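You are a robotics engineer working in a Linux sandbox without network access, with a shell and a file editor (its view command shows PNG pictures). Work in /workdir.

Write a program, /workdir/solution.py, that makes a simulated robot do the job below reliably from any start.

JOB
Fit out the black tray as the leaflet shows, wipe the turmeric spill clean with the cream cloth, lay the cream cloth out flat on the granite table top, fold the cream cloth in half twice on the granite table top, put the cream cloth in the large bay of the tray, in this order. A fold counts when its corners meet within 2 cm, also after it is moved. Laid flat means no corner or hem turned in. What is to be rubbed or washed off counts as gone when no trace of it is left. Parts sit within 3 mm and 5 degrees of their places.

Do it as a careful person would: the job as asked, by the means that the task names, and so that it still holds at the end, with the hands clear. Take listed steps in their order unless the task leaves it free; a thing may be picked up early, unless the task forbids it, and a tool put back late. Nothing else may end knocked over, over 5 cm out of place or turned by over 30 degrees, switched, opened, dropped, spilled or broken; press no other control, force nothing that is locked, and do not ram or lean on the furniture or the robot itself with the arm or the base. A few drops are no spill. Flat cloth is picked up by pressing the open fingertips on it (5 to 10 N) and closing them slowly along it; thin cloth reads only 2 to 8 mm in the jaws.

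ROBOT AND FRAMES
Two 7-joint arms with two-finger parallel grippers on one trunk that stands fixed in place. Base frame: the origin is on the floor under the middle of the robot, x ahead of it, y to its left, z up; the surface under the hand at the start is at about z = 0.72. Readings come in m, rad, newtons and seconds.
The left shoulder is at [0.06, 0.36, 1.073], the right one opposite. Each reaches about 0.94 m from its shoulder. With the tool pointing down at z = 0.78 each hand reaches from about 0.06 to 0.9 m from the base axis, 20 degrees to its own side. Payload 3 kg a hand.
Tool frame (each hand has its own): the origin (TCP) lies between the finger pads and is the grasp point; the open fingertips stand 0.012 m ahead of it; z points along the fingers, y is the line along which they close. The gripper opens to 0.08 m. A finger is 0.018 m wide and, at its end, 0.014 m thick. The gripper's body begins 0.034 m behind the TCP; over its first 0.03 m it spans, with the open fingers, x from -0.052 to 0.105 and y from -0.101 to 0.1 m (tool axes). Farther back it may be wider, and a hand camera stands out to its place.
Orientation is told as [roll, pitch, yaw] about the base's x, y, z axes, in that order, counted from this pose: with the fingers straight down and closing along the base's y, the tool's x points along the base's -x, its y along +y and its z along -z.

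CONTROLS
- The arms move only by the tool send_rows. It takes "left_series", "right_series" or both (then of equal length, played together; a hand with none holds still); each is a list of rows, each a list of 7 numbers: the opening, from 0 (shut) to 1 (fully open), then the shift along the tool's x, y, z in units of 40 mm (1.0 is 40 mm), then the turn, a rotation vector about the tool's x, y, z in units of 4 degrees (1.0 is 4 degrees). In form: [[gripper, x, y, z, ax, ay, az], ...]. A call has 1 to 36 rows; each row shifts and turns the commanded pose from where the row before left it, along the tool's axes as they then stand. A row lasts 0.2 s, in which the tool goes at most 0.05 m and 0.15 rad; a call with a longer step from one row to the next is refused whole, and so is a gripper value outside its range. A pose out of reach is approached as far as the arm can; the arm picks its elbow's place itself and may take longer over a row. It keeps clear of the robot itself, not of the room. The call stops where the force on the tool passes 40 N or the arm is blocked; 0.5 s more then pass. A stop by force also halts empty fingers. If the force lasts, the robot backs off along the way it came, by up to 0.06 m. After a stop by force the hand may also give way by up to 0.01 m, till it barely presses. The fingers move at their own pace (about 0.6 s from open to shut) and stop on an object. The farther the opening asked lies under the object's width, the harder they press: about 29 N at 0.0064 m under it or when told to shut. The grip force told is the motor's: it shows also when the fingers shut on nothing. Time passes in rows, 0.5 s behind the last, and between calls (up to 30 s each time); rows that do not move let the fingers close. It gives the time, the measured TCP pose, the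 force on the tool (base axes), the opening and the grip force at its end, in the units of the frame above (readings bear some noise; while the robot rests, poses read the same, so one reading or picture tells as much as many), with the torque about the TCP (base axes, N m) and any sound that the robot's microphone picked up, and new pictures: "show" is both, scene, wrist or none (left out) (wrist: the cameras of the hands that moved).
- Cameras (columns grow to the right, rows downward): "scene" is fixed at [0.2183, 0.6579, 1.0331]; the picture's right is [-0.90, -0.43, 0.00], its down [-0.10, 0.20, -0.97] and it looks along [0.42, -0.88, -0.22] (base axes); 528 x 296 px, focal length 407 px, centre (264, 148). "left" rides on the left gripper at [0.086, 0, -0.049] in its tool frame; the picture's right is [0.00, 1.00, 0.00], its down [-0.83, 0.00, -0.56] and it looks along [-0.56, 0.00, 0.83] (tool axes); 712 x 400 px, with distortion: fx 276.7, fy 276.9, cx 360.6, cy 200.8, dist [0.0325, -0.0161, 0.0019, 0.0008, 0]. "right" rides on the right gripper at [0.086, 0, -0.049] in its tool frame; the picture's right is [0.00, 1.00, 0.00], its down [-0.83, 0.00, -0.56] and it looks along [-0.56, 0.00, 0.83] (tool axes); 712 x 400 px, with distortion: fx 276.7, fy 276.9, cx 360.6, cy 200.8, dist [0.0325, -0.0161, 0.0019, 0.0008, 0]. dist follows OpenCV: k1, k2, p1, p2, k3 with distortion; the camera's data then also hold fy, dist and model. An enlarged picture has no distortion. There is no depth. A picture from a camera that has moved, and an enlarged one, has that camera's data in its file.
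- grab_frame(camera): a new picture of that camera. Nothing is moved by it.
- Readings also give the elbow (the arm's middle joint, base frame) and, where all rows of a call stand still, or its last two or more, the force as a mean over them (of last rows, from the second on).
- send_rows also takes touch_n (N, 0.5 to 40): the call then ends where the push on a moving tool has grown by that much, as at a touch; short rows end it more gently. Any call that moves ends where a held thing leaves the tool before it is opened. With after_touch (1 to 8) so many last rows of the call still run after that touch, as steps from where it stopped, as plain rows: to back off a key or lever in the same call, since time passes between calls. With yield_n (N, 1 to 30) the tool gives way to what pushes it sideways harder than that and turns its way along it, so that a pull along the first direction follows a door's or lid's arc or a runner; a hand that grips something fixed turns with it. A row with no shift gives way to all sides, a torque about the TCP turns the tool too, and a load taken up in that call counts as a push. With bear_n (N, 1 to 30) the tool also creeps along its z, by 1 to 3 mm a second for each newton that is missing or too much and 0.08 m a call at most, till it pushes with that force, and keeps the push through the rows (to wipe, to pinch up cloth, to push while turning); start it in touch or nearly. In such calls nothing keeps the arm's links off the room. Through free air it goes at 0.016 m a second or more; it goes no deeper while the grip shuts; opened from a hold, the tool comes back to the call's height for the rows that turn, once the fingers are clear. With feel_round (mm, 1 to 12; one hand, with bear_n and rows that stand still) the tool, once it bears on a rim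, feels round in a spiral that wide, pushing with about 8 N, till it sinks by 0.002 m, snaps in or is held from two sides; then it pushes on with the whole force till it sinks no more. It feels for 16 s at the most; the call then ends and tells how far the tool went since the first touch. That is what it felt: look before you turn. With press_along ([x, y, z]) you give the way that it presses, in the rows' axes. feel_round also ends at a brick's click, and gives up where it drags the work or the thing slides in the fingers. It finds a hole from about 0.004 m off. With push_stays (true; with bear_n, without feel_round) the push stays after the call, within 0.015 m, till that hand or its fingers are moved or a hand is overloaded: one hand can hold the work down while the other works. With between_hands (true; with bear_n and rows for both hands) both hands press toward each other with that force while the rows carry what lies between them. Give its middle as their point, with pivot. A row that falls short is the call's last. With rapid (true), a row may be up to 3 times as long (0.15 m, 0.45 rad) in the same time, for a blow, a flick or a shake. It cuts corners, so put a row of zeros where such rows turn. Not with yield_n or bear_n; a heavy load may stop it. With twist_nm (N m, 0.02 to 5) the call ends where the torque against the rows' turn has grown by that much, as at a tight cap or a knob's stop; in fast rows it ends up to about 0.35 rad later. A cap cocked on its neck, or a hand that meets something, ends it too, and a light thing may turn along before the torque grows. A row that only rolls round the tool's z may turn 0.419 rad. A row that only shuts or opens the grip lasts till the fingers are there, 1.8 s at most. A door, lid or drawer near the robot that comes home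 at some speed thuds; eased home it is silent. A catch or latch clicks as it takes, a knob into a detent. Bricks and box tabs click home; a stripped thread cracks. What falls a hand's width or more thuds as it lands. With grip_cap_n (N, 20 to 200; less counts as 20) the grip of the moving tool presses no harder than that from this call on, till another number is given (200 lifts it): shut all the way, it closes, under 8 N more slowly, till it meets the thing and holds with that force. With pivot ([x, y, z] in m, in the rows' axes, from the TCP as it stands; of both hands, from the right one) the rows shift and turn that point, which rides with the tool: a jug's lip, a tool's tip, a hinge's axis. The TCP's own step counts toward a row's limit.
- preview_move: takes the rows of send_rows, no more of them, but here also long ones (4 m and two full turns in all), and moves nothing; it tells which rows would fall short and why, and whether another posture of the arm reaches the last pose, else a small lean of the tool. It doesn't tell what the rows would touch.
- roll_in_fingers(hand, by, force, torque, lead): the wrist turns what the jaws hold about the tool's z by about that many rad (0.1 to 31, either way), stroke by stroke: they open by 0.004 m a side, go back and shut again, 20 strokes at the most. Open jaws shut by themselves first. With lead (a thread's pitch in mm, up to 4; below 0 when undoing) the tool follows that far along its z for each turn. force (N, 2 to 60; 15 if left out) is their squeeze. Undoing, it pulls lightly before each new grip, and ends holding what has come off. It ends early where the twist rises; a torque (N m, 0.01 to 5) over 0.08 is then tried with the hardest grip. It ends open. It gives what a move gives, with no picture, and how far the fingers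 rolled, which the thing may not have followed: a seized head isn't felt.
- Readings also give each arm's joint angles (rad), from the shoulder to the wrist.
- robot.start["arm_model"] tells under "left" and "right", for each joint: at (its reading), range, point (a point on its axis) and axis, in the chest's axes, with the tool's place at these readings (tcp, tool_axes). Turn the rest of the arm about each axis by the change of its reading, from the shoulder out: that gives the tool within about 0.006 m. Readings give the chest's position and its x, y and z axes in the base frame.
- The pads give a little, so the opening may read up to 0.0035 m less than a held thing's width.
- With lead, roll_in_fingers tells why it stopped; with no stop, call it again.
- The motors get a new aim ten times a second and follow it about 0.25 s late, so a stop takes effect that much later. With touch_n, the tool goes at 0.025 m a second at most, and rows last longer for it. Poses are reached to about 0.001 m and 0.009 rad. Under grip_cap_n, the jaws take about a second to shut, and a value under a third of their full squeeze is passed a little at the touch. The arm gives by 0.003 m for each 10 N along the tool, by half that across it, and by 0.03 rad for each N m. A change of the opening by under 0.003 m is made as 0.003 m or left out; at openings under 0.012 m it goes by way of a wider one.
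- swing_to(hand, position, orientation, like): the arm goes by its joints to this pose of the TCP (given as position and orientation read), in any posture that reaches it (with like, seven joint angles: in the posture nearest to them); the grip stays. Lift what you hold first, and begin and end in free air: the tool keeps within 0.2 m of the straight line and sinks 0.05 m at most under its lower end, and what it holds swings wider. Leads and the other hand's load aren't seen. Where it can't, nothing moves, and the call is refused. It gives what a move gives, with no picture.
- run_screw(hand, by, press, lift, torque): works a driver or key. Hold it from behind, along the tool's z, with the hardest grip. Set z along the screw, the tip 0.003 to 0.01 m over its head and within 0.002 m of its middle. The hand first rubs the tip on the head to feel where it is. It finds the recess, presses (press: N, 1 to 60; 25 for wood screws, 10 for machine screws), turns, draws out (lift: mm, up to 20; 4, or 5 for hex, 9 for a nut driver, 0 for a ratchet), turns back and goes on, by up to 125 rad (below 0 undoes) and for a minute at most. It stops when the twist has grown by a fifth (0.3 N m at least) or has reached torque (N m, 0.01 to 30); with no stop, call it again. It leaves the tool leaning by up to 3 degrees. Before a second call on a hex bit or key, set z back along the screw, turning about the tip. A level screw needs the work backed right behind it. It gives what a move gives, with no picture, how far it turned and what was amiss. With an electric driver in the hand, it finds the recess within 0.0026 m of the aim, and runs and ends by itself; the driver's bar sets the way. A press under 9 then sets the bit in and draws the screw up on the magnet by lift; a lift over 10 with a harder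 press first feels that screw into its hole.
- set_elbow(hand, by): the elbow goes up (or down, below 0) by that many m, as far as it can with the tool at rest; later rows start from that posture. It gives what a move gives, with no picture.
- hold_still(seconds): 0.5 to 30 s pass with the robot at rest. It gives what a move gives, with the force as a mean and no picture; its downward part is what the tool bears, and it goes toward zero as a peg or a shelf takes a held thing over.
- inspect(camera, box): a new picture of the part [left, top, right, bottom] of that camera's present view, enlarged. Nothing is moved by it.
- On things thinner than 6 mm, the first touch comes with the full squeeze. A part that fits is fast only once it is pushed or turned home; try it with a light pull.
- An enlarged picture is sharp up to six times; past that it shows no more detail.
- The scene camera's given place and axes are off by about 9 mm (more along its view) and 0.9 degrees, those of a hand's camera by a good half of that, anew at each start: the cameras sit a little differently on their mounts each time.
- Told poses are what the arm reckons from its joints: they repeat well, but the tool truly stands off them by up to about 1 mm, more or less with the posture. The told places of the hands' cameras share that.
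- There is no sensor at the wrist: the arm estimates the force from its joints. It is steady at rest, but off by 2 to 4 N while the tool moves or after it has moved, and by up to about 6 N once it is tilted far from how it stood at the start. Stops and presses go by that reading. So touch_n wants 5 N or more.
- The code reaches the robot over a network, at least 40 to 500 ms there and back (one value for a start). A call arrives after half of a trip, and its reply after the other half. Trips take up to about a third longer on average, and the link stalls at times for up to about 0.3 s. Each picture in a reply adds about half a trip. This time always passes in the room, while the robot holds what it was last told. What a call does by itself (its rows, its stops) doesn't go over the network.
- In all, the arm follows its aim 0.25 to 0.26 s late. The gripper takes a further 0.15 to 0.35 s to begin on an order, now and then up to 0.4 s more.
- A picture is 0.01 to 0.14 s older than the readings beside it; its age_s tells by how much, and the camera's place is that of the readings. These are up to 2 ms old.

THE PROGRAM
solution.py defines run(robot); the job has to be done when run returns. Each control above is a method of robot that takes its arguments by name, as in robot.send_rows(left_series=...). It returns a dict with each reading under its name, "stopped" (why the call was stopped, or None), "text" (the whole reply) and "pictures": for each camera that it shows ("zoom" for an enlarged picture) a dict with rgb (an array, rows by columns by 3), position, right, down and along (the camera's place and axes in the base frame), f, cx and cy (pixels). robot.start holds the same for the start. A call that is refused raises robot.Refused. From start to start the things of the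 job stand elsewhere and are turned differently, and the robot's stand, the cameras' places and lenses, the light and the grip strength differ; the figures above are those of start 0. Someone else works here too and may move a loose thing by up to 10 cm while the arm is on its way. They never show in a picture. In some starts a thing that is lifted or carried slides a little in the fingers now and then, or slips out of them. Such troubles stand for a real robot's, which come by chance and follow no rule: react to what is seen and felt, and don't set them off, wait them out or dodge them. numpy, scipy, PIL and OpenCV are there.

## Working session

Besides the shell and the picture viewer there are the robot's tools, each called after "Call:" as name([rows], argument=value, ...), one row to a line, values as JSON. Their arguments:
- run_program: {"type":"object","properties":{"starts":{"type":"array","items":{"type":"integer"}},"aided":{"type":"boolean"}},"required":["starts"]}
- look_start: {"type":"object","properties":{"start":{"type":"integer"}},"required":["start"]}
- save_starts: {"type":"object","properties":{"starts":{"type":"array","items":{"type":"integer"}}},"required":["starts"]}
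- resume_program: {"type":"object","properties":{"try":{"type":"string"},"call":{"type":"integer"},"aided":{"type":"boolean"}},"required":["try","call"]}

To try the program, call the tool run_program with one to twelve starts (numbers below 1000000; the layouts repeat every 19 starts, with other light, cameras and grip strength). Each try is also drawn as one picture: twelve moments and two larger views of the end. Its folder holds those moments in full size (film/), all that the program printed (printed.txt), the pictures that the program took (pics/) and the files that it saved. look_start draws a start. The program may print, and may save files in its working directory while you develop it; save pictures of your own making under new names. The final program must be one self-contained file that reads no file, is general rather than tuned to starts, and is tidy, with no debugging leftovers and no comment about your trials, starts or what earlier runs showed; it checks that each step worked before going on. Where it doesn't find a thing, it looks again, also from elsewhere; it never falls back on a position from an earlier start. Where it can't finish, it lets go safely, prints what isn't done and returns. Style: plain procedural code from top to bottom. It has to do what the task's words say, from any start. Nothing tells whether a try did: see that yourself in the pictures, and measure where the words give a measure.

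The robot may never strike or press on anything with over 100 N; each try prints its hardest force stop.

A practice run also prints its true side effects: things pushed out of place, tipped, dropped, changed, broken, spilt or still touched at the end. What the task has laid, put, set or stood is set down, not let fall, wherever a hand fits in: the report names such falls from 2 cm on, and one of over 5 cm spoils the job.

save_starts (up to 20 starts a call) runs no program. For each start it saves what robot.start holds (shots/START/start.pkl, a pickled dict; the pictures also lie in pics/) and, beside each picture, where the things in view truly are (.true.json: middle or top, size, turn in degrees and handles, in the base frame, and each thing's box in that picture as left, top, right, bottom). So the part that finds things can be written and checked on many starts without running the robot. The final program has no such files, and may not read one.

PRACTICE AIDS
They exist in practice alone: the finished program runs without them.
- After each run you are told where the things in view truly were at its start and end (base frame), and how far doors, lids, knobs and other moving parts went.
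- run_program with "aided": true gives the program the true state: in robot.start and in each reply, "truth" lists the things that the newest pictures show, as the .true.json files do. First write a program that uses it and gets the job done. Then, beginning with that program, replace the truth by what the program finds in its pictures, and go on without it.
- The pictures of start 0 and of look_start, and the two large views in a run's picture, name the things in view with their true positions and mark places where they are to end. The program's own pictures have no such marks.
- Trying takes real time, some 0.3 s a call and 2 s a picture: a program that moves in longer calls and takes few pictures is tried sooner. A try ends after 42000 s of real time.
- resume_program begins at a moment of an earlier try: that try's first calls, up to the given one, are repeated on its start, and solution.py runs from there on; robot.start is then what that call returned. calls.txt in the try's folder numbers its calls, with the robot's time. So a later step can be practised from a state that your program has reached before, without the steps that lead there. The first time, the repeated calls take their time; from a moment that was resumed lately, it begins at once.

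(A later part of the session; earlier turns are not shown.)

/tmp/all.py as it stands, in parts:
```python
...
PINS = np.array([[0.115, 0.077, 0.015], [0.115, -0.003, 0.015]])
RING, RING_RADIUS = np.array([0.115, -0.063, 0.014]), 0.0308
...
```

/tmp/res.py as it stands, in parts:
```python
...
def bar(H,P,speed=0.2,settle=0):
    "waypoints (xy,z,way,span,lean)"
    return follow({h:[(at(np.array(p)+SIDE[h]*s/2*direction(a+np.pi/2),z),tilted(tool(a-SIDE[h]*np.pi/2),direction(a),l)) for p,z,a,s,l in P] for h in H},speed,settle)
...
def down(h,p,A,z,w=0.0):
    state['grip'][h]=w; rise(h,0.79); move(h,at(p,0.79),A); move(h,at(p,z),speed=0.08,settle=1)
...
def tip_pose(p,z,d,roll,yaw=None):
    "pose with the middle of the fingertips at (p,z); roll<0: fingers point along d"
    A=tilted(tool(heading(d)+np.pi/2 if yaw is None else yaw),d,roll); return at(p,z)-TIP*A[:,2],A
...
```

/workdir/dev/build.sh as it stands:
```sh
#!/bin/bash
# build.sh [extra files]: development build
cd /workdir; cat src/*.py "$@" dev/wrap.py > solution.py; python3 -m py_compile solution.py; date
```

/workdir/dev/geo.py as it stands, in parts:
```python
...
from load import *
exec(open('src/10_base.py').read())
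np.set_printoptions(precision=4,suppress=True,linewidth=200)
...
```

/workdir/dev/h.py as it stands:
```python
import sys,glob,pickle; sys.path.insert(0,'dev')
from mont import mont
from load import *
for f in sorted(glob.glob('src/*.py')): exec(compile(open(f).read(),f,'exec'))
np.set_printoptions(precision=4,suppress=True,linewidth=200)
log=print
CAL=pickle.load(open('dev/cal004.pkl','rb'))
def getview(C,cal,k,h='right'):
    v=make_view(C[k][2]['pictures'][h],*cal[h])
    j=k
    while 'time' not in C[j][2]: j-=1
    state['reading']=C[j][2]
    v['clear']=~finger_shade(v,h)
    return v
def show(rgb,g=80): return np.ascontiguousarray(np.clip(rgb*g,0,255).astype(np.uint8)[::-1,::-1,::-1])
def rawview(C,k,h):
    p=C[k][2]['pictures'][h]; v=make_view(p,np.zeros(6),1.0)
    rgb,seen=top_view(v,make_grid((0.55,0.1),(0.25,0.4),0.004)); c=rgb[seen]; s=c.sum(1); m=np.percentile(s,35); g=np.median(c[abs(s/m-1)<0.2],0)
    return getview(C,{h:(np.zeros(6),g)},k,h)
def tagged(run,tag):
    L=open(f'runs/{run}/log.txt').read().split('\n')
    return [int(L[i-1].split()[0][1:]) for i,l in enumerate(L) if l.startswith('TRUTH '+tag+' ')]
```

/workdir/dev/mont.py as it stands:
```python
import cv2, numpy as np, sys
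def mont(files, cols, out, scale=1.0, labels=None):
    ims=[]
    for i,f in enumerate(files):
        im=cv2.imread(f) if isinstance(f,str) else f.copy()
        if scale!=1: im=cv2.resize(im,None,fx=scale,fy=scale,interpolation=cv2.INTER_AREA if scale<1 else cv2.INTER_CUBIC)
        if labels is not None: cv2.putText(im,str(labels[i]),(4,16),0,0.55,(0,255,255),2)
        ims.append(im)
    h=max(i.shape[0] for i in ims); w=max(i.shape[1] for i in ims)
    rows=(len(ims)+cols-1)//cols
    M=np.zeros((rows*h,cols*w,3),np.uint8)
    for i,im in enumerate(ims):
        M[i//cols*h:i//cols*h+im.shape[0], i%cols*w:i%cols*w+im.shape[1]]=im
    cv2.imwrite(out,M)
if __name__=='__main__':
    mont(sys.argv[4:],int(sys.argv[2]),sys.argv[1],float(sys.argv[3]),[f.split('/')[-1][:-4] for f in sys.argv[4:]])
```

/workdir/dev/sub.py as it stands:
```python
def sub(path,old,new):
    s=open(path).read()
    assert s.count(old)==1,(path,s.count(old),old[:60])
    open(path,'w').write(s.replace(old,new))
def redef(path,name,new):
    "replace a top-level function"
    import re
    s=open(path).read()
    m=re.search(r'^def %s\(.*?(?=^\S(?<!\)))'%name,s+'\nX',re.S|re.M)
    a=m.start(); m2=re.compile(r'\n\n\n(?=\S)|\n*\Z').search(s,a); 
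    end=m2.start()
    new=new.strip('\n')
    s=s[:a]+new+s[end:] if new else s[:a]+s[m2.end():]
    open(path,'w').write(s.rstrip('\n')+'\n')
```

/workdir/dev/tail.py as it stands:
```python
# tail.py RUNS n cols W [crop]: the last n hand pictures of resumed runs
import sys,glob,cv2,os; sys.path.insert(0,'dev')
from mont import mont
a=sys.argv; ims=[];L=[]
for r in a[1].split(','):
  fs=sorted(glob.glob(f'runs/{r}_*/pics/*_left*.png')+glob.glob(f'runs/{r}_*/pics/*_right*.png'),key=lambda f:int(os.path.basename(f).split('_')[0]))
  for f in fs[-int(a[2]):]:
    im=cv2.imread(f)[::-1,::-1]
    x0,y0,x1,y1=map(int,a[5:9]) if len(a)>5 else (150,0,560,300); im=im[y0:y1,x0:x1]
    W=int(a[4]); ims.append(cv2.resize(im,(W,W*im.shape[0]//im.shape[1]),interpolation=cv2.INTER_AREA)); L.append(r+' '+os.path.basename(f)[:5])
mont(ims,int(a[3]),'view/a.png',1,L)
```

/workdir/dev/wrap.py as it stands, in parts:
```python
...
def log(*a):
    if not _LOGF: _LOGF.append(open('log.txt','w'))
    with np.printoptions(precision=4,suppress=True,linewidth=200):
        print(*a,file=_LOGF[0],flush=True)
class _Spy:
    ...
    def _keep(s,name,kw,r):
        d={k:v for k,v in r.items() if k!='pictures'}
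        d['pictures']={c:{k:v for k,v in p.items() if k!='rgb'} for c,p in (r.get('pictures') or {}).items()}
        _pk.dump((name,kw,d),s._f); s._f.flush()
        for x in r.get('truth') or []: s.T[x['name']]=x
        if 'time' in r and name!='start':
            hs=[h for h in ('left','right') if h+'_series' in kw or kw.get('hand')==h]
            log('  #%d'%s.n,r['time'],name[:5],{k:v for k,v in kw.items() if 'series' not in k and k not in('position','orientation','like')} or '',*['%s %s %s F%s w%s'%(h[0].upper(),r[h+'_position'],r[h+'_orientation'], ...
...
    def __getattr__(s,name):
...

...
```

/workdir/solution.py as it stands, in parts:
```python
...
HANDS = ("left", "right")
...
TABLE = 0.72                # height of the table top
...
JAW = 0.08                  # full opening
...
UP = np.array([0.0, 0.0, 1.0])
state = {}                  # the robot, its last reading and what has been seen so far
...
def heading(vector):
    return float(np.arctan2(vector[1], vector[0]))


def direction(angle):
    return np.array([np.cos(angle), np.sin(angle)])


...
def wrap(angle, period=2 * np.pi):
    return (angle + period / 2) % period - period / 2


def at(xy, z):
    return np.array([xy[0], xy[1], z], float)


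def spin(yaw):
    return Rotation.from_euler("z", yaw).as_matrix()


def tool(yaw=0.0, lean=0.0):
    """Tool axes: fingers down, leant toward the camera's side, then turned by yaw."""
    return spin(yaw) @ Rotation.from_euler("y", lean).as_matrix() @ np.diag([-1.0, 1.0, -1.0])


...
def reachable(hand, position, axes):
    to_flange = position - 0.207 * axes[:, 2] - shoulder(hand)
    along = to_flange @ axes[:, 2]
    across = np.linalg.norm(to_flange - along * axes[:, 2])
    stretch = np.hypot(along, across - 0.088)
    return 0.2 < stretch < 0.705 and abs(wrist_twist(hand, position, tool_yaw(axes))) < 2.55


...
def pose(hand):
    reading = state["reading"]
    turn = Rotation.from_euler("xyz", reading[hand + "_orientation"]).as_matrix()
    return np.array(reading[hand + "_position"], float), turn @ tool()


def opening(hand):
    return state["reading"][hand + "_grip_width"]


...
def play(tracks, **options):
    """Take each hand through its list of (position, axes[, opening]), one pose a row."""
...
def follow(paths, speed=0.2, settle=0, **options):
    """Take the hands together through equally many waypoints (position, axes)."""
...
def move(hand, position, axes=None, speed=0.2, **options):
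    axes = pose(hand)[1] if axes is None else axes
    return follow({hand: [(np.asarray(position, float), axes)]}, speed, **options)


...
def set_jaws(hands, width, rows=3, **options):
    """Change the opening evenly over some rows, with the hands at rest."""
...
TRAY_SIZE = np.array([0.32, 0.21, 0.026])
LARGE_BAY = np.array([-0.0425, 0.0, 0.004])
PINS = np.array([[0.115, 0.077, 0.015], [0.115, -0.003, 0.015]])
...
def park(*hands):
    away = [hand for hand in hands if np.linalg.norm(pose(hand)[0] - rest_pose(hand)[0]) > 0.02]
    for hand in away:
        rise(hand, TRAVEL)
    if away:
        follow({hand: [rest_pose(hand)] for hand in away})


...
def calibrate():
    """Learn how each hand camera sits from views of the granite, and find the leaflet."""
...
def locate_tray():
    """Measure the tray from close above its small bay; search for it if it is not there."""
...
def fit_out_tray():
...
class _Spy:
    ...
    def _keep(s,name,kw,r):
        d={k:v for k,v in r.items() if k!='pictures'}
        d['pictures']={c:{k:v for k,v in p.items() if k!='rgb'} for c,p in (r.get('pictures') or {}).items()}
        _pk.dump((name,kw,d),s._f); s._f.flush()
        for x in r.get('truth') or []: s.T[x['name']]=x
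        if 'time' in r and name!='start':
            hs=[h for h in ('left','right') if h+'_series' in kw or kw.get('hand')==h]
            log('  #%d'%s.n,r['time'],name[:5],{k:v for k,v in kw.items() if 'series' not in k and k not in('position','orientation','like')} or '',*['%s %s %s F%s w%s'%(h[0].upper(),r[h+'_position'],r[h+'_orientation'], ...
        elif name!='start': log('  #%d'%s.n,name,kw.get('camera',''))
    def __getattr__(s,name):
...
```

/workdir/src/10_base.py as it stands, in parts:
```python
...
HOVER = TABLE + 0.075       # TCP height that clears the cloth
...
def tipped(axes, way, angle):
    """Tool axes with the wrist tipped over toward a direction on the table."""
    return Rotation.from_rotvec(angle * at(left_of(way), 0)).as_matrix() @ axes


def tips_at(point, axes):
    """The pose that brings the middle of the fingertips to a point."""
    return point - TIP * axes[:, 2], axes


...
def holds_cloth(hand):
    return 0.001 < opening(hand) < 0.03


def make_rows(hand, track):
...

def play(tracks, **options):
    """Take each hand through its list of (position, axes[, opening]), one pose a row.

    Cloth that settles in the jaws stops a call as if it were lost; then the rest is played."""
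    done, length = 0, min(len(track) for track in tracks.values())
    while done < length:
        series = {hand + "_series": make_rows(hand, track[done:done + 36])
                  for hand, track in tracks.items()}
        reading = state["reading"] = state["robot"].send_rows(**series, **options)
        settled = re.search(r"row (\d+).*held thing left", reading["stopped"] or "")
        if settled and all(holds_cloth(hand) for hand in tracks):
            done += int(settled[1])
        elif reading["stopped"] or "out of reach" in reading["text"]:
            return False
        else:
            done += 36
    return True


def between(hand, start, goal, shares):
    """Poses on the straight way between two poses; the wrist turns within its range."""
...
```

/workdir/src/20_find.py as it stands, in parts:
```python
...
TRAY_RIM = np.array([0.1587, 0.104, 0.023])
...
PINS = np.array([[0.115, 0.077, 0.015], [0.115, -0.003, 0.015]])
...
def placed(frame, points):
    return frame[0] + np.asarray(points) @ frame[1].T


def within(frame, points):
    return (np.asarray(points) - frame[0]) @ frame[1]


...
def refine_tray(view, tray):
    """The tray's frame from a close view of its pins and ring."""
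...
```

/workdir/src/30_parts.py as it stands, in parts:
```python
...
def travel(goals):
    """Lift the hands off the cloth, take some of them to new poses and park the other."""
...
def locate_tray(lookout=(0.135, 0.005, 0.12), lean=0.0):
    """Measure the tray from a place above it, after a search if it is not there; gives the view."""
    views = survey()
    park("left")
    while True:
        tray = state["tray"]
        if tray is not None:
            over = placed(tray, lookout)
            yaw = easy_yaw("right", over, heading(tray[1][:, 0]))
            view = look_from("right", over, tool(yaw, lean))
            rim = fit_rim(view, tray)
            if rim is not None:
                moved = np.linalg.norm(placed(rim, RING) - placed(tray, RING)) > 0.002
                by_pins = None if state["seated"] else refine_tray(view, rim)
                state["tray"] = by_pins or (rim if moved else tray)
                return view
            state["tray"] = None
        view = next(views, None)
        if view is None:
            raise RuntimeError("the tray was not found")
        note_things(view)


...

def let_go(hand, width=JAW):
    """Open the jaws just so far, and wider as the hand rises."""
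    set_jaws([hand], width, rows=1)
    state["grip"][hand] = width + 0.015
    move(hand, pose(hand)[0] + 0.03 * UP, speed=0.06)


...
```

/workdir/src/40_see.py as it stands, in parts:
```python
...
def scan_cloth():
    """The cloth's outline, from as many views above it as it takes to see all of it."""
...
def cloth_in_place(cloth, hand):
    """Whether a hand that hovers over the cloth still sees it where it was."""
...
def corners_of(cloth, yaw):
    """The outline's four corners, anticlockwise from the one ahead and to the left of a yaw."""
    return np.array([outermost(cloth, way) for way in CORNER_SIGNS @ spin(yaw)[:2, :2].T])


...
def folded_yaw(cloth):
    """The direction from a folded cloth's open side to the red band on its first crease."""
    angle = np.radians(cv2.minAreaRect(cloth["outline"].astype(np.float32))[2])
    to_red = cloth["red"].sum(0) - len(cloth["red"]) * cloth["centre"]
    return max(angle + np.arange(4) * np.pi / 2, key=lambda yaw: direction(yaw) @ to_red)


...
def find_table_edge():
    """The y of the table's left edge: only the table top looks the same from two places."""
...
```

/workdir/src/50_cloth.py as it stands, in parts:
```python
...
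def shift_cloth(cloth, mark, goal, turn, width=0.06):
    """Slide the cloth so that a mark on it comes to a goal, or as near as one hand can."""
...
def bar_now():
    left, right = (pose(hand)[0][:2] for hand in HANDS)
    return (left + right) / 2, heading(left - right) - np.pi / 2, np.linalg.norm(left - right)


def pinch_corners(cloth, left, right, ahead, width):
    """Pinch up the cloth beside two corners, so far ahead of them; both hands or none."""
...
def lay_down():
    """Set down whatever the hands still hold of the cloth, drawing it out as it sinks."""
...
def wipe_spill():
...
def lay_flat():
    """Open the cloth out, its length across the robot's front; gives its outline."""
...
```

```bash
cd /workdir && cat > src/60_fold.py <<'E'


# ---------------------------------------------------------------- folding

INWARD = np.array([0.0, -1.0])          # from the table's left edge toward the tray
CLAMP_ROLL = -1.1
STRIP = np.array([0.137, 0.354])        # the cloth folded once, across and along the red band
STACK = np.array([0.137, 0.172])        # and folded twice


def has_size(cloth, size, slack):
    """Whether a folded cloth's sides are as long as they are when its corners meet."""
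    corners = corners_of(cloth, folded_yaw(cloth))
    sides = np.linalg.norm(corners - np.roll(corners, -1, axis=0), axis=1)
    log("size", np.round(1000 * (sides - np.tile(size, 2))))
    return (abs(sides - np.tile(size, 2)) < np.tile(slack, 2)).all()


def fold_once(cloth):
    """Carry the far corners over onto the near ones and stroke them down."""
    far_left, near_left, near_right, far_right = corners_of(cloth, 0)
    if not pinch_corners(cloth, far_left, far_right, -0.017, 0.04):
        return False
    start, start_way, span = bar_now()
    hem, way = (near_left + near_right) / 2, heading(near_left - near_right) - np.pi / 2
    ahead = direction(way)
    end = hem + 0.05 * ahead
    arc = [(start + share * (end - start), TABLE + height, start_way + share * (way - start_way),
            span + 0.002, -0.3 * share)
           for share, height in ((0.1, 0.053), (0.3, 0.09), (0.55, 0.1), (0.8, 0.073), (1, 0.032))]
    if not bar(arc, speed=0.12, settle=1):
        lay_down()
        return False
    set_jaws(HANDS, JAW, rows=1)
    bar([(end - 0.01 * ahead, HOVER, way, span, -0.15)], speed=0.1)
    peek("rel1")
    state["grip"].update(left=0.0, right=0.0)
    bar([(hem + inside * ahead, z, way, span + 0.008, 0) for inside, z in
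         ((0.097, HOVER), (0.097, STROKE), (0.097, STROKE), (0.097, STROKE), (0.005, STROKE),
          (-0.005, STROKE + 0.01), (-0.005, HOVER))], speed=0.08)
    return has_size(scan_cloth(), STRIP, (0.016, 0.025))


def clamp_pose(spot, width):
    """The left hand at the table's edge, its upper finger just over the table top."""
    position, axes = tips_at(at(spot, CLOTH_TOP), tipped(tool(), INWARD, CLAMP_ROLL))
    return position - width * (axes[:, 1] / 2 + 0.55 * UP), axes, width


def clamp_spot(edge):
    """Where along the edge the left hand can come in from outside."""
    for x in np.arange(0.52, 0.38, -0.01):
        position, axes, _ = clamp_pose((x, edge + 0.065), JAW)
        if reachable("left", position, axes):
            break
    return np.array([x, edge + 0.005])


def clamp_overhang(cloth, spot, width):
    """Take all layers of the cloth where it sticks out over the table's edge."""
    position, axes, state["grip"]["left"] = clamp_pose(spot, width)
    outside = position - at(0.055 * INWARD, 0)
    way_in = [(at(outside, TABLE + 0.1), axes), (outside, axes), (position, axes)]
    if not (travel({"left": way_in[0]}) and cloth_in_place(cloth, "left")):
        return False
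    if follow({"left": way_in[1:2]}) and follow({"left": way_in[2:]}, speed=0.08, settle=1):
        play({"left": [clamp_pose(spot, width * max(0, 1 - row / 7)) for row in range(1, 11)]})
        log("WIDTH", opening("left"))
        if holds_cloth("left"):
            return True
    state["grip"]["left"] = width
    follow({"left": way_in[::-1]}, speed=0.08)
    return False


def withdraw(hand, width):
    """Open the jaws a little and draw them off the cloth backward."""
    set_jaws([hand], width, rows=2)
    position, axes = pose(hand)
    move(hand, position - 0.04 * axes[:, 2], speed=0.08)


def fold_again(spot):
    """Slide one end of the strip over the table's edge, take it there and lay it on the other."""
    inset, length = 0.063, None
    for _ in range(8):
        cloth = scan_cloth()
        _, outer, inner, _ = corners_of(cloth, folded_yaw(cloth))
        length = length or np.linalg.norm(outer - inner)
        goal = spot + (-inset, 0.017 - length)
        turn = wrap(np.pi / 2 - heading(outer - inner))
        log("strip", inner - goal, turn, length)
        if np.abs(inner - goal).max() > 0.005 or abs(turn) > 0.035:
            shift_cloth(cloth, inner, goal, turn)
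        elif clamp_overhang(cloth, start := np.array([outer[0] + inset, spot[1]]), 0.06):
            break
    else:
        return False
    end = inner + (inset, 0.032)
    arc = [tips_at(at(start + share * (end - start), TABLE + height), tipped(tool(), INWARD, roll))
           for share, height, roll in ((0.01, 0.022, -0.9), (0.06, 0.045, -0.5), (0.16, 0.062, 0),
                                       (0.32, 0.07, 0.45), (0.55, 0.07, 0.7), (0.85, 0.055, 0.7),
                                       (1, 0.031, 0.6))]
    follow({"left": arc}, speed=0.1)
    withdraw("left", 0.025)
    state["cloth"] = inner + STACK / 2
    return has_size(scan_cloth(), STACK, (0.02, 0.02))


# ---------------------------------------------------------------- stowing

GIVE_LEAN, TAKE_LEAN = -0.75, -0.35     # the hands lean apart as one gives the cloth to the other
GIVE_OFFSET, TAKE_OFFSET = 0.04, 0.014  # and hold the last crease so far from its middle


def lift_stack(spot):
    """Take the folded cloth by its last crease at the table's edge and let it hang."""
    for _ in range(8):
        cloth = scan_cloth()
        yaw = folded_yaw(cloth)
        mark = cloth["centre"] + spin(yaw)[:2, :2] @ (-GIVE_OFFSET, STACK[1] / 2)
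        goal, turn = spot + (0, 0.02), wrap(GIVE_LEAN - yaw)
        log("stack", mark - goal, turn)
        if np.abs((mark - goal) * (0.4, 1)).max() > 0.004 or abs(turn) > 0.08:
            shift_cloth(cloth, mark, goal, turn)
        elif clamp_overhang(cloth, start := np.array([mark[0], spot[1]]), 0.07):
            break
    else:
        return False
    turned = spin(GIVE_LEAN)
    return follow({"left": [tips_at(at(start, TABLE) + turned @ (0, -inward, height),
                                    turned @ tipped(tool(0, GIVE_LEAN), INWARD, roll))
                            for inward, height, roll in ((0.002, 0.025, -0.9), (0.02, 0.07, -0.3),
                                                         (0.075, 0.15, 0), (0.145, 0.21, 0))]},
                  speed=0.1)


def hand_over():
    """The right hand takes the hanging cloth beside the left one."""
    give = np.array([0.5, 0.0, TABLE + 0.24]), tool(-np.pi / 2, GIVE_LEAN)
    take = give[0] - (0, GIVE_OFFSET + TAKE_OFFSET, 0), tool(np.pi / 2, TAKE_LEAN)
    state["grip"]["right"] = JAW
    state["cloth"] = give[0][:2]
    if not (follow({"left": [give], "right": [(take[0] + (0, -0.06, 0.05), take[1])]}, 0.15, settle=2)
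            and follow({"right": [take]}, speed=0.08, settle=1)):
        return False
    set_jaws(["right"], 0.0, rows=6)
    log("WIDTH", opening("right"))
    if not holds_cloth("right"):
        return False
    set_jaws(["left"], JAW, rows=2)
    move("left", give[0] + (0, 0.06, 0.05), speed=0.08)
    park("left")
    return holds_cloth("right")


def lay_in_bay():
    """Draw the hanging cloth in over the tray's side and lower it into the large bay."""
    tray = state["tray"]
    path = [tips_at(placed(tray, at(LARGE_BAY[:2] + (-TAKE_OFFSET, y), height)),
                    tray[1] @ tipped(tool(0, TAKE_LEAN), INWARD, roll))
            for y, height, roll in ((0.22, 0.22, 0), (0.14, 0.16, 0), (0.03, 0.085, 0.1),
                                    (-0.052, 0.045, 0.3), (-0.061, 0.035, 0.3))]
    follow({"right": path}, speed=0.1, settle=1)
    state["cloth"] = pose("right")[0][:2] + (0, 0.06)
    withdraw("right", 0.028)


def stow(spot):
    """Bring the folded cloth into the large bay and see that it lies there, still folded."""
    locate_tray((0.0, 0.0, 0.24), 0.3)
    if not (lift_stack(spot) and hand_over()):
        lay_down()
        return False
    lay_in_bay()
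    cloth = scan_cloth()
    outline = within(state["tray"], np.insert(cloth["outline"], 2, TABLE, axis=1)) - LARGE_BAY
    log("bay", outline.min(0), outline.max(0))
    return has_size(cloth, STACK, (0.025, 0.025)) and (abs(outline[:, :2]) < BAY_SIZE / 2 + 0.004).all()
E
cat > src/90_run.py <<'E'


def begin(robot):
    state.clear()
    state.update(robot=robot, reading=robot.start, grip={hand: JAW for hand in HANDS},
                 mount={}, grey={}, tray=None, parts={}, seated=set())


def cloth_job(first=0):
    if first <= 0:
        wipe_spill()
        dump_state("wiped")
    if first <= 1:
        state["spot"] = clamp_spot(find_table_edge())
        log("spot", state["spot"])
        dump_state("edge")
    if first <= 2:
        cloth = lay_flat()
        dump_state("flat")
        log("RESULT fold1", fold_once(cloth))
        dump_state("fold1")
    if first <= 3:
        log("RESULT fold2", fold_again(state["spot"]))
        dump_state("fold2")
    log("RESULT stow", stow(state["spot"]))
    dump_state("stowed")
    travel({})


def run(robot):
    begin(robot)
    calibrate()
    fit_out_tray()
    dump_state("fitted")
    cloth_job()
E
python - <<'E'
import sys; sys.path.insert(0,'dev')
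from sub import *
sub('src/20_find.py','LARGE_BAY = np.array([-0.0425, 0.0, 0.004])','LARGE_BAY, BAY_SIZE = np.array([-0.0425, 0.0, 0.004]), np.array([0.229, 0.202])')
W='dev/wrap.py'
redef(W,'dump_state','''
def dump_state(tag=''):
    t=state['robot'].T.get('cream cloth')
    log('STAGE',tag,state['robot'].n,state['reading'].get('time'))
    if t: log('TRUTH',tag,t['own_corners'],t['lies_open'],t['top_z'])
    _pk.dump({k:v for k,v in state.items() if k not in ('robot','reading')},open('state_%s.pkl'%tag,'wb'))
def peek(tag):
    if state['robot'].T:
        state['robot'].grab_frame(camera='left'); t=state['robot'].T['cream cloth']; log('TRUTH',tag,t['own_corners'],t['lies_open'],t['top_z'])
''')
sub(W,"elif name!='start': log('  #%d'%s.n,name,kw.get('camera',''))","elif name!='start': log('  #%d'%s.n,name,kw.get('camera',''),*[(x['own_corners'],x['lies_open']) for x in r.get('truth') or [] if 'cloth' in x['name']])")
E
cat > dev/resume.py <<'E'
# resume.py STATE.pkl 'code' : development build that starts from a dumped state
import sys,pickle,base64,subprocess
b=base64.b64encode(open(sys.argv[1],'rb').read()).decode()
open('/tmp/res.py','w').write('''

def run(robot):
    import base64,pickle
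    begin(robot); state.update(pickle.loads(base64.b64decode("%s")))
    if 'time' not in robot.start: state['reading']=robot.hold_still(seconds=0.5)
    for h in HANDS: state['grip'][h]=0.0 if state['reading'][h+'_finger_force']>5 else opening(h)
'''%b+''.join('    '+l+'\n' for l in sys.argv[2].split('\n')))
subprocess.run(['dev/build.sh','/tmp/res.py'])
E
cat > /tmp/a.py <<'E'
exec(open('dev/h.py').read())
for e in (.53,.58,.63,.68,.73): print(e,clamp_spot(e))
print(clamp_pose((0.5,0.535),0.06))
exec(open('dev/xl2.py').read())
p,A=tip_pose((0.5,0.535),TABLE+0.003,np.array([0,-1.0]),-1.1); up=A[:,1]*np.sign(A[2,1]); print(p+0.03*up-UP*0.06*0.55,A)
E
python /tmp/a.py; dev/build.sh; python -m pyflakes solution.py 2>&1 | head
```

```text
0.53 [0.52  0.535]
0.58 [0.52  0.585]
0.63 [0.52  0.635]
0.68 [0.52  0.685]
0.73 [0.46  0.735]
(array([0.5   , 0.5321, 0.7222]), array([[-1.    ,  0.    ,  0.    ],
       [ 0.    ,  0.4536, -0.8912],
       [ 0.    , -0.8912, -0.4536]]), 0.06)
[0.5    0.5321 0.7222] [[-1.      0.      0.    ]
 [ 0.      0.4536 -0.8912]
 [ 0.     -0.8912 -0.4536]]
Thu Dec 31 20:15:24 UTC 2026
python3.13: No module named pyflakes
```

```bash
cd /workdir && sed -i 's/clamp_pose((x, edge + 0.065), JAW)/clamp_pose((x, edge + 0.085), JAW)/' src/60_fold.py && dev/build.sh
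```

```text
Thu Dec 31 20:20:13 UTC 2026
```

Call:
run_program(starts=[38], aided=true)

```text
start 38: the program crashed; ended at 82 s after 41 calls; force stops 0; side effects: none; picture: runs/066_start38/film.png
truly, at the start (base frame, m): yellow rack middle [0.742, -0.272, 0.734], turned -100.0 degrees; white soap tub middle [0.706, -0.069, 0.742], turned -57.0 degrees; green scourer middle [0.601, -0.287, 0.73], turned 88.0 degrees; cream cloth middle [0.582, 0.195, 0.725], its own corners [[0.594, 0.227, 0.725], [0.382, 0.143, 0.724], [0.515, 0.233, 0.722], [0.785, 0.244, 0.721]], 57% lying open; turmeric spill middle [0.59, -0.15, 0.72], turned -90.0 degrees; granite table top top [0.65, -0.15, 0.72], turned -90.0 degrees; large bay of the tray top [0.603, -0.485, 0.724], turned -90.0 degrees; black tray middle [0.645, -0.485, 0.733], turned -90.0 degrees
truly, at the end (base frame, m): yellow rack middle [0.769, -0.448, 0.738], turned -90.0 degrees; white soap tub middle [0.701, -0.156, 0.742], turned -59.0 degrees; green scourer middle [0.601, -0.287, 0.73], turned 88.0 degrees; cream cloth middle [0.582, 0.195, 0.725], its own corners [[0.594, 0.227, 0.725], [0.382, 0.143, 0.724], [0.515, 0.233, 0.722], [0.785, 0.244, 0.721]], 57% lying open; turmeric spill middle [0.59, -0.15, 0.72], turned -90.0 degrees; granite table top top [0.65, -0.15, 0.72], turned -90.0 degrees; large bay of the tray top [0.61, -0.484, 0.724], turned -90.0 degrees; leaflet middle [0.934, -0.135, 0.853], turned -96.0 degrees; black tray middle [0.652, -0.484, 0.733], turned -90.0 degrees
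Traceback (most recent call last):
  File "solution.py", line 1716, in run
    try: _run(spy)
         ~~~~^^^^^
  File "solution.py", line 1683, in run
    fit_out_tray()
    ~~~~~~~~~~~~^^
  File "solution.py", line 1005, in fit_out_tray
    elif seat_part(name, grasp["held"]):
         ~~~~~~~~~^^^^^^^^^^^^^^^^^^^^^
  File "solution.py", line 962, in seat_part
    carry("right", name, held, seat)
    ~~~~~^^^^^^^^^^^^^^^^^^^^^^^^^^^
  File "solution.py", line 909, in carry
    return holds_part(hand, name) and follow({hand: poses[1:]}, speed=0.15, settle=1)
                                      ~~~~~~^^^^^^^^^^^^^^^^^^^^^^^^^^^^^^^^^^^^^^^^^
  File "solution.py", line 171, in follow
    return play({hand: track[1:] + track[-1:] * settle for hand, track in tracks.items()},
  File "solution.py", line 134, in play
    reading = state["reading"] = state["robot"].send_rows(**series, **options)
                                 ~~~~~~~~~~~~~~~~~~~~~~~~^^^^^^^^^^^^^^^^^^^^^
  File "solution.py", line 1711, in g
    r=f(**kw); s.n+=1; s._keep(name,kw,r); return r
Refused: row 1 steps farther than a row can; nothing moved
```

```bash
cd /workdir && grep -v "  part" runs/066_start38/log.txt | sed 's/(\[\[.*//; s/send_//' | cut -c1-190 | sed -n '8,75p'
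```

```text
leaflet [ 0.8392 -0.128   0.72  ]
  #6 27.1   L [0.3795, 0.4397, 0.9891] [-0.003, 0.002, -0.005] F[-1.6, 2.0, 0.9] w0.0799 
  #7 30.6   R [0.7795, -0.4759, 0.8411] [0.002, -0.007, 0.004] F[0.3, -0.2, 1.6] w0.0799 
  #8 grab_frame right 
rim [ 0.6443 -0.485   0.72  ] 0.1 [60. 34.] 100
tray [[ 0.6443 -0.485 ]
 [ 0.6447 -0.4848]
 [ 0.6443 -0.4847]] -0.293516507160618
grasp rack {'cost': np.float64(-0.6044178711560988), 'hand': 'right', 'position': array([ 0.7421, -0.2723,  0.752 ]), 'width': 0.06999999999999999, 'direct': True, 'roll': 0, 'gap': np.float
  #9 32.2   R [0.7798, -0.4768, 0.8795] [0.002, -0.007, 0.004] F[-0.5, 0.5, 0.7] w0.0799 
  #10 35.0   R [0.7426, -0.2717, 0.88] [0.002, 0.002, 1.391] F[0.1, -1.4, 1.5] w0.0799 
  #11 36.3   R [0.7425, -0.2715, 0.8118] [0.002, 0.0, 1.388] F[-0.8, 0.3, 0.8] w0.0799 
  #12 grab_frame right 
  #13 38.5   R [0.7411, -0.2723, 0.7805] [0.002, 0.0, 1.388] F[-1.0, 1.4, 1.7] w0.0698 
  #14 40.6  {'touch_n': 10} R [0.7412, -0.2726, 0.7519] [-0.005, 0.0, 1.393] F[1.1, 1.3, 1.2] w0.0698 
  #15 43.0  {'grip_cap_n': 25} R [0.7412, -0.2725, 0.7519] [-0.005, 0.0, 1.393] F[1.4, 1.3, 1.3] w0.0511 
  #16 44.2 hold_ {'seconds': 0.5} 
  #17 45.6   R [0.7409, -0.2724, 0.7959] [-0.004, 0.0, 1.393] F[-0.1, -0.4, -0.5] w0.0511 
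  #18 48.4   R [0.7602, -0.4492, 0.7953] [-0.005, -0.003, 1.568] F[-1.8, -0.5, 0.1] w0.0511 
  #19 grab_frame right 
hold rack [-0.0004  0.0001  0.0319] [-0.001   0.0012  0.0333] [ 0.0007  0.0063 -0.0098] 0.00012920282189119708 0.4027777777777778
in place [23. 23.]
  #20 50.4   R [0.7607, -0.4495, 0.7736] [-0.005, -0.004, 1.574] F[-2.2, 0.5, 1.5] w0.0511 
  #21 51.8   R [0.7607, -0.4494, 0.7738] [-0.005, -0.004, 1.574] F[-2.1, 0.4, 1.3] w0.0511 
  #22 54.5  {'touch_n': 7} R [0.7606, -0.4497, 0.7562] [-0.005, -0.004, 1.576] F[-0.5, 0.3, 1.4] w0.0511 
standing -0.0011079335347310426
  #23 55.9   R [0.7607, -0.4494, 0.7564] [-0.005, -0.007, 1.576] F[0.7, -1.0, 3.9] w0.0554 
  #24 57.3   R [0.7607, -0.4498, 0.785] [-0.005, -0.009, 1.576] F[-0.5, 0.0, 0.8] w0.0706 
  #25 58.8   R [0.7606, -0.4495, 0.8228] [-0.005, -0.009, 1.576] F[-0.7, 0.0, 0.5] w0.0799 
  #26 60.0   R [0.7601, -0.4488, 0.8218] [0.001, -0.002, 1.576] F[-1.4, -0.5, 0.8] w0.0799 
  #27 grab_frame right 
in place [33. 56.]
seated rack [0.0083 0.0007 0.    ] 0.21658035310716547
  #28 61.4   R [0.7594, -0.4489, 0.8396] [0.001, -0.004, 1.574] F[-0.6, -0.6, 0.4] w0.0799 
  #29 64.8   R [0.7797, -0.4798, 0.8397] [-0.003, 0.0, -0.004] F[-0.8, 0.2, 0.9] w0.0799 
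  #30 grab_frame right 
rim [ 0.6522 -0.4838  0.72  ] -0.17 [60. 36.] 104
tray [[ 0.6489 -0.4932]
 [ 0.6452 -0.491 ]
 [ 0.6488 -0.4904]] 2.5849761621436076
seated rack [ 0.0013 -0.0006  0.    ] 0.3006516137642047
grasp tub {'cost': np.float64(-0.6781851666787865), 'hand': 'right', 'position': array([ 0.7059, -0.0692,  0.761 ]), 'width': 0.06999999999999999, 'direct': True, 'roll': 0, 'gap': np.float6
  #31 67.0   R [0.7792, -0.4798, 0.8803] [-0.003, 0.0, -0.002] F[-0.6, 0.0, -0.2] w0.0799 
  #32 70.0   R [0.7063, -0.0694, 0.8799] [-0.002, 0.005, 1.319] F[-0.2, -0.8, 0.5] w0.0799 
  #33 71.4   R [0.7059, -0.0689, 0.821] [0.003, -0.007, 1.316] F[0.1, 0.1, 1.2] w0.0799 
  #34 grab_frame right 
  #35 73.0   R [0.7049, -0.0696, 0.789] [-0.004, 0.002, 1.32] F[0.3, -0.3, 2.2] w0.0698 
  #36 74.9  {'touch_n': 10} R [0.7049, -0.0692, 0.7611] [-0.002, 0.0, 1.311] F[-0.2, -0.5, 2.4] w0.0698 
  #37 77.0  {'grip_cap_n': 25} R [0.704, -0.0695, 0.7607] [-0.002, 0.0, 1.311] F[-0.4, -0.4, 2.3] w0.0511 
  #38 78.3 hold_ {'seconds': 0.5} 
  #39 79.7   R [0.7046, -0.0697, 0.8051] [-0.002, 0.0, 1.311] F[-0.5, -0.3, -1.4] w0.0511 
  #40 82.0   R [0.7047, -0.2215, 0.8045] [0.003, -0.004, 1.398] F[0.3, 0.9, 0.9] w0.0252 stopped in row 7 (right hand): the held thing left the tool; the commanded pose is now the measured o
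Traceback (most recent call last):
  File "solution.py", line 1716, in run
    try: _run(spy)
         ~~~~^^^^^
  File "solution.py", line 1683, in run
    fit_out_tray()
    ~~~~~~~~~~~~^^
  File "solution.py", line 1005, in fit_out_tray
    elif seat_part(name, grasp["held"]):
         ~~~~~~~~~^^^^^^^^^^^^^^^^^^^^^
  File "solution.py", line 962, in seat_part
    carry("right", name, held, seat)
    ~~~~~^^^^^^^^^^^^^^^^^^^^^^^^^^^
  File "solution.py", line 909, in carry
    return holds_part(hand, name) and follow({hand: poses[1:]}, speed=0.15, settle=1)
                                      ~~~~~~^^^^^^^^^^^^^^^^^^^^^^^^^^^^^^^^^^^^^^^^^
```

```bash
cd /workdir && python - <<'E'
import sys; sys.path.insert(0,'dev')
from sub import *
B='src/10_base.py'; P='src/30_parts.py'
redef(B,'play','''
def play(tracks, **options):
    """Take each hand through its list of (position, axes[, opening]), one pose a row."""
    while all(tracks.values()):
        series = {hand + "_series": make_rows(hand, track[:36]) for hand, track in tracks.items()}
        reading = state["reading"] = state["robot"].send_rows(**series, **options)
        done = 36
        if slip := re.search(r"row (\\d+).*held thing left", reading["stopped"] or ""):
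            # A pleat that only settles in the jaws stops the call too; then the rest is played.
            state["reading"] = state["robot"].hold_still(seconds=0.5)
            if not all(holds_cloth(hand) for hand in tracks if state["grip"][hand] == 0):
                return False
            done = min(range(int(slip[1]), 0, -1), key=lambda row: sum(
                np.linalg.norm(track[row - 1][0] - pose(hand)[0]) for hand, track in tracks.items()))
        elif reading["stopped"] or "out of reach" in reading["text"]:
            return False
        tracks = {hand: [pose(hand)] * bool(slip) + track[done - bool(slip):]
                  for hand, track in tracks.items()}
    return True
''')
sub(B,'''        tracks = {hand: [pose(hand)] * bool(slip) + track[done - bool(slip):]
                  for hand, track in tracks.items()}
''','''        tracks = {hand: track[done:] for hand, track in tracks.items()}
''')
sub(B,'''            done = min(range(int(slip[1]), 0, -1), key=lambda row: sum(
                np.linalg.norm(track[row - 1][0] - pose(hand)[0]) for hand, track in tracks.items()))''','''            done = min(reversed(range(int(slip[1]))), key=lambda row: sum(
                np.linalg.norm(track[row][0] - pose(hand)[0]) for hand, track in tracks.items()))''')
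sub(B,'0.001 < opening(hand) < 0.03','0.001 < opening(hand) < 0.016')
redef(P,'let_go','''
def let_go(hand, width=JAW):
    set_jaws([hand], width, rows=1)
    move(hand, pose(hand)[0] + 0.03 * UP, speed=0.06)
''')
sub(P,'''                moved = np.linalg.norm(placed(rim, RING) - placed(tray, RING)) > 0.002
                by_pins = None if state["seated"] else refine_tray(view, rim)
                state["tray"] = by_pins or (rim if moved else tray)
''','''                frames = [frame for frame in (refine_tray(view, rim), tray, rim) if frame]
                state["tray"] = next(frame for frame in frames if
                                     abs(placed(frame, PINS) - placed(rim, PINS)).max() < 0.002)
''')
E
cat > dev/l.sh <<'E'
#!/bin/bash
# l.sh RUNGLOB [pattern]: the notes of runs
for d in $(ls -d runs/$1* | sort -t t -k3 -n); do echo "== ${d#*/}"; grep -E "${2:-^[a-zA-Z]|stopped|out of reach}" $d/log.txt | sed "s/send_//; s/np.float64//g; s/; the commanded.*//; s/\(\.[0-9][0-9][0-9][0-9]\)[0-9]*/\1/g" | grep -vE "^(grasp|tray|mount|hold)" | cut -c1-${3:-170}; done
E
chmod +x dev/l.sh; dev/build.sh
```

```text
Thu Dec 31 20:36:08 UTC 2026
```

Call:
run_program(starts=[38], aided=true)

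```text
start 38: the program ran to its end; ended at 498 s after 213 calls; force stops 0; side effects: none; picture: runs/067_start38/film.png
truly, at the start (base frame, m): yellow rack middle [0.742, -0.272, 0.734], turned -100.0 degrees; white soap tub middle [0.706, -0.069, 0.742], turned -57.0 degrees; green scourer middle [0.601, -0.287, 0.73], turned 88.0 degrees; cream cloth middle [0.582, 0.195, 0.725], its own corners [[0.594, 0.227, 0.725], [0.382, 0.143, 0.724], [0.515, 0.233, 0.722], [0.785, 0.244, 0.721]], 57% lying open; turmeric spill middle [0.59, -0.15, 0.72], turned -90.0 degrees; granite table top top [0.65, -0.15, 0.72], turned -90.0 degrees; large bay of the tray top [0.603, -0.485, 0.724], turned -90.0 degrees; black tray middle [0.645, -0.485, 0.733], turned -90.0 degrees
truly, at the end (base frame, m): yellow rack middle [0.762, -0.449, 0.738], turned -91.0 degrees; white soap tub middle [0.76, -0.55, 0.746], turned -43.0 degrees; green scourer middle [0.761, -0.449, 0.762], turned 89.0 degrees; cream cloth middle [0.609, -0.49, 0.728], its own corners [[0.667, -0.395, 0.726], [0.66, -0.396, 0.725], [0.677, -0.399, 0.726], [0.655, -0.398, 0.728]], 28% lying open; granite table top top [0.65, -0.15, 0.72], turned -90.0 degrees; large bay of the tray top [0.603, -0.485, 0.724], turned -90.0 degrees; black tray middle [0.645, -0.485, 0.733], turned -90.0 degrees
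```

```bash
cd /workdir; dev/l.sh 067
```

```text
== 067_start38
leaflet [ 0.839 -0.128  0.72 ]
rim [ 0.6445 -0.4851  0.72  ] 0.11 [43. 40.] 101
in place [25. 23.]
standing -0.0007
in place [50. 56.]
seated rack [0.0013 0.0001 0.    ] -0.2472
in place [25. 15.]
standing -0.0002
in place [74. 23.]
seated tub [-0.0006 -0.0022  0.    ] 0.0
in place [42. 21.]
standing 0.0001
in place [50. 49.]
seated scourer [-0.0002 -0.0005 -0.    ] -0.5099
STAGE fitted 65 130.7
TRUTH fitted [[0.594, 0.227, 0.725], [0.382, 0.143, 0.724], [0.515, 0.233, 0.722], [0.785, 0.244, 0.721]] 0.57 0.749
stain 4633 85666 [-0.0537 -0.0431 -0.0216  0.7446  0.8953  0.9618]
wipe plan ((0.0371), array([0.5575, 0.164 ]), (0.8000)) [0.5704 0.1901] [ 0.538  -0.2185] [ 0.661  -0.0445]
unmoved [0, 0]
stain 0 17135 [-0.046  -0.0398 -0.0185  0.0017  0.0077  0.0136]
STAGE wiped 83 190.5
TRUTH wiped [[0.54, 0.207, 0.722], [0.462, -0.014, 0.724], [0.491, 0.145, 0.722], [0.683, 0.338, 0.721]] 0.58 0.745
edge 0.528 0.528 0.0141 0.8497
edge 0.5289 0.526 0.0089 0.8470
edge 0.528 0.528 0.0223 0.8572
spot [0.52  0.533]
STAGE edge 91 199.7
TRUTH edge [[0.54, 0.207, 0.722], [0.462, -0.014, 0.724], [0.491, 0.145, 0.722], [0.683, 0.338, 0.721]] 0.58 0.745
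sheet [0.5586 0.1526] 0.1832 [(0.057), (0.073), (0.004), (0.168)] 0
unmoved [0, 0]
sheet [0.5695 0.0494] 0.0261 [(0.062), (0.076), (0.003), (0.166)] 0
unmoved [0, 0]
sheet [0.4989 0.0807] 0.0785 [(0.036), (0.006), (0.01), (0.158)] 0
unmoved [0, 0]
sheet [0.5652 0.054 ] 0.0 [(0.042), (0.008), (0.007), (0.159)] 0
unmoved [0, 0]
WIDTH 0.0029 0.0025
WIDTH 0.0029 0.0025
sheet [0.535  0.0506] 0.0 [(0.052), (0.007), (0.01), (0.033)] 0
unmoved [0, 0]
sheet [0.5573 0.1011] 1.6493 [(0.004), (0.043), (0.064), (0.027)] 0
unmoved [0, 0]
sheet [0.5626 0.0799] 1.7016 [(0.009), (0.011), (-0.001), (0.012)] 1
flat [ -2. -10.  -3. -17.] [ 2. -1.  4. -2.]
STAGE flat 149 336.8
TRUTH flat [[0.727, -0.077, 0.725], [0.46, -0.113, 0.721], [0.41, 0.241, 0.721], [0.672, 0.27, 0.721]] 0.96 0.737
unmoved [0, 0]
WIDTH 0.0025 0.0025
WIDTH 0.0025 0.0025
TRUTH rel1 [[0.47, -0.108, 0.737], [0.478, -0.115, 0.721], [0.406, 0.236, 0.721], [0.436, 0.243, 0.74]] 0.54 0.74
size [ 5. -5.  4. 21.]
RESULT fold1 True
STAGE fold1 162 375.2
TRUTH fold1 [[0.465, -0.109, 0.731], [0.478, -0.115, 0.721], [0.396, 0.232, 0.721], [0.417, 0.239, 0.734]] 0.54 0.738
strip [ 0.0094 -0.3147] -0.2029 0.3480
unmoved [0, 0]
strip [ 0.0012 -0.0023] -0.0111 0.3480
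unmoved [0, 0]
WIDTH 0.0029
size [13.  3.  5. 17.]
RESULT fold2 True
STAGE fold2 182 414.7
TRUTH fold2 [[0.458, 0.205, 0.723], [0.47, 0.198, 0.721], [0.462, 0.201, 0.724], [0.478, 0.197, 0.723]] 0.28 0.754
rim [ 0.6446 -0.4858  0.72  ] -0.2 [ 60. 109.] 180
stack [-0.0282 -0.1791] -0.75
unmoved [0, 0]
stack [0.0009 0.0024] 0.0009
unmoved [0, 0]
WIDTH 0.005
WIDTH 0.005
bay [-0.0765 -0.1044 -0.004 ] [ 0.098   0.0866 -0.004 ]
size [12.  3.  7. 14.]
RESULT stow True
STAGE stowed 212 494.2
TRUTH stowed [[0.667, -0.395, 0.726], [0.66, -0.396, 0.725], [0.677, -0.399, 0.726], [0.655, -0.398, 0.728]] 0.28 0.746
wall 2777.0044
```

```bash
cd /workdir; uptime; ps aux --sort=-%cpu | head -4 | cut -c1-200; ls -l --time-style=+%T runs/067_start38/*.pkl | awk '{print $6,$7}'; ls -l --time-style=+%T runs/067_start38/pics/*.png | awk '{printf "%s %s; ", $6, substr($7,23)}'; grep -h wall runs/019_*/log.txt runs/06[0-6]_*/log.txt | tr '\n' ' '
```

```text
 21:32:22 up 13:22,  0 users,  load average: 0.03, 0.03, 0.00
USER       PID %CPU %MEM    VSZ   RSS TTY      STAT START   TIME COMMAND
root     11245  0.5  0.0      0     0 ?        I    19:04   0:46 [kdamond.0]
root         1  0.3  0.3  65792 13720 ?        S<Ll 08:09   2:51 /process_api --firecracker-init --addr 0.0.0.0:2024 --max-ws-buffer-size 32768 --block-local-connections --log-vsock-port 5002 --contro
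21:23:08 runs/067_start38/calls.pkl
20:50:45 runs/067_start38/state_edge.pkl
20:43:35 runs/067_start38/state_fitted.pkl
21:02:58 runs/067_start38/state_flat.pkl
21:07:23 runs/067_start38/state_fold1.pkl
21:11:43 runs/067_start38/state_fold2.pkl
21:22:59 runs/067_start38/state_stowed.pkl
20:50:18 runs/067_start38/state_wiped.pkl
00:00:00 000_left.png; 00:00:00 000_right.png; 00:00:00 000_scene.png; 00:00:00 001_left.png; 00:00:00 001_right.png; 00:00:00 002_left.png; 00:00:00 002_right.png; 00:00:00 004_left.png; 00:00:00 004_right.png; 00:00:00 005_left.png; 00:00:00 005_right.png; 00:00:00 007_left.png; 00:00:00 007_right.png; 00:00:00 011_right.png; 00:00:00 016_right.png; 00:00:00 025_right.png; 00:00:00 035_right.png; 00:00:00 041_right.png; 00:00:00 050_right.png; 00:00:00 060_right.png; 00:00:00 065_right.png; 00:00:00 074_right.png; 00:00:00 083_right.png; 00:00:00 086_right.png; 00:00:00 088_left.png; 00:00:00 090_left.png; 00:00:00 093_right.png; 00:00:00 106_right.png; 00:00:00 109_left.png; 00:00:00 111_left.png; 00:00:00 113_left.png; 00:00:00 115_left.png; 00:00:00 117_left.png; 00:00:00 120_right.png; 00:00:00 127_left.png; 00:00:00 129_right.png; 00:00:00 135_left.png; 00:00:00 137_left.png; 00:00:00 139_right.png; 00:00:00 146_left.png; 00:00:00 148_left.png; 00:00:00 160_left.png; 00:00:00 163_right.png; 00:00:00 169_left.png; 00:00:00 172_right.png; 00:00:00 180_left.png; 00:00:00 182_right.png; 00:00:00 184_left.png; 00:00:00 193_left.png; 00:00:00 196_left.png; 00:00:00 199_left.png; 00:00:00 201_left.png; 00:00:00 207_left.png; 00:00:00 209_left.png; 00:00:00 218_left.png; 00:00:00 222_right.png; 00:00:00 224_left.png; 00:00:00 226_left.png; 00:00:00 232_left.png; 00:00:00 234_left.png; 00:00:00 251_right.png; wall 1510.3806116580963 wall 1345.4733035564423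 wall 1535.6556339263916 wall 1000.4174659252167 wall 963.776204586029 wall 1349.7629306316376 wall 805.7886548042297 wall 1348.0240271091461 wall 1035.1663229465485 wall 1413.1719236373901 wall 1288.6550312042236 wall 951.3211629390717 wall 339.38727164268494 wall 414.4722306728363 wall 584.2425241470337 wall 601.9210338592529 wall 56.78505992889404 wall 592.712379693985 wall 240.017982006073 
```

```bash
cd /workdir && python dev/tail.py 067 28 7 230 130 0 590 400
```

```text
(no output)
```

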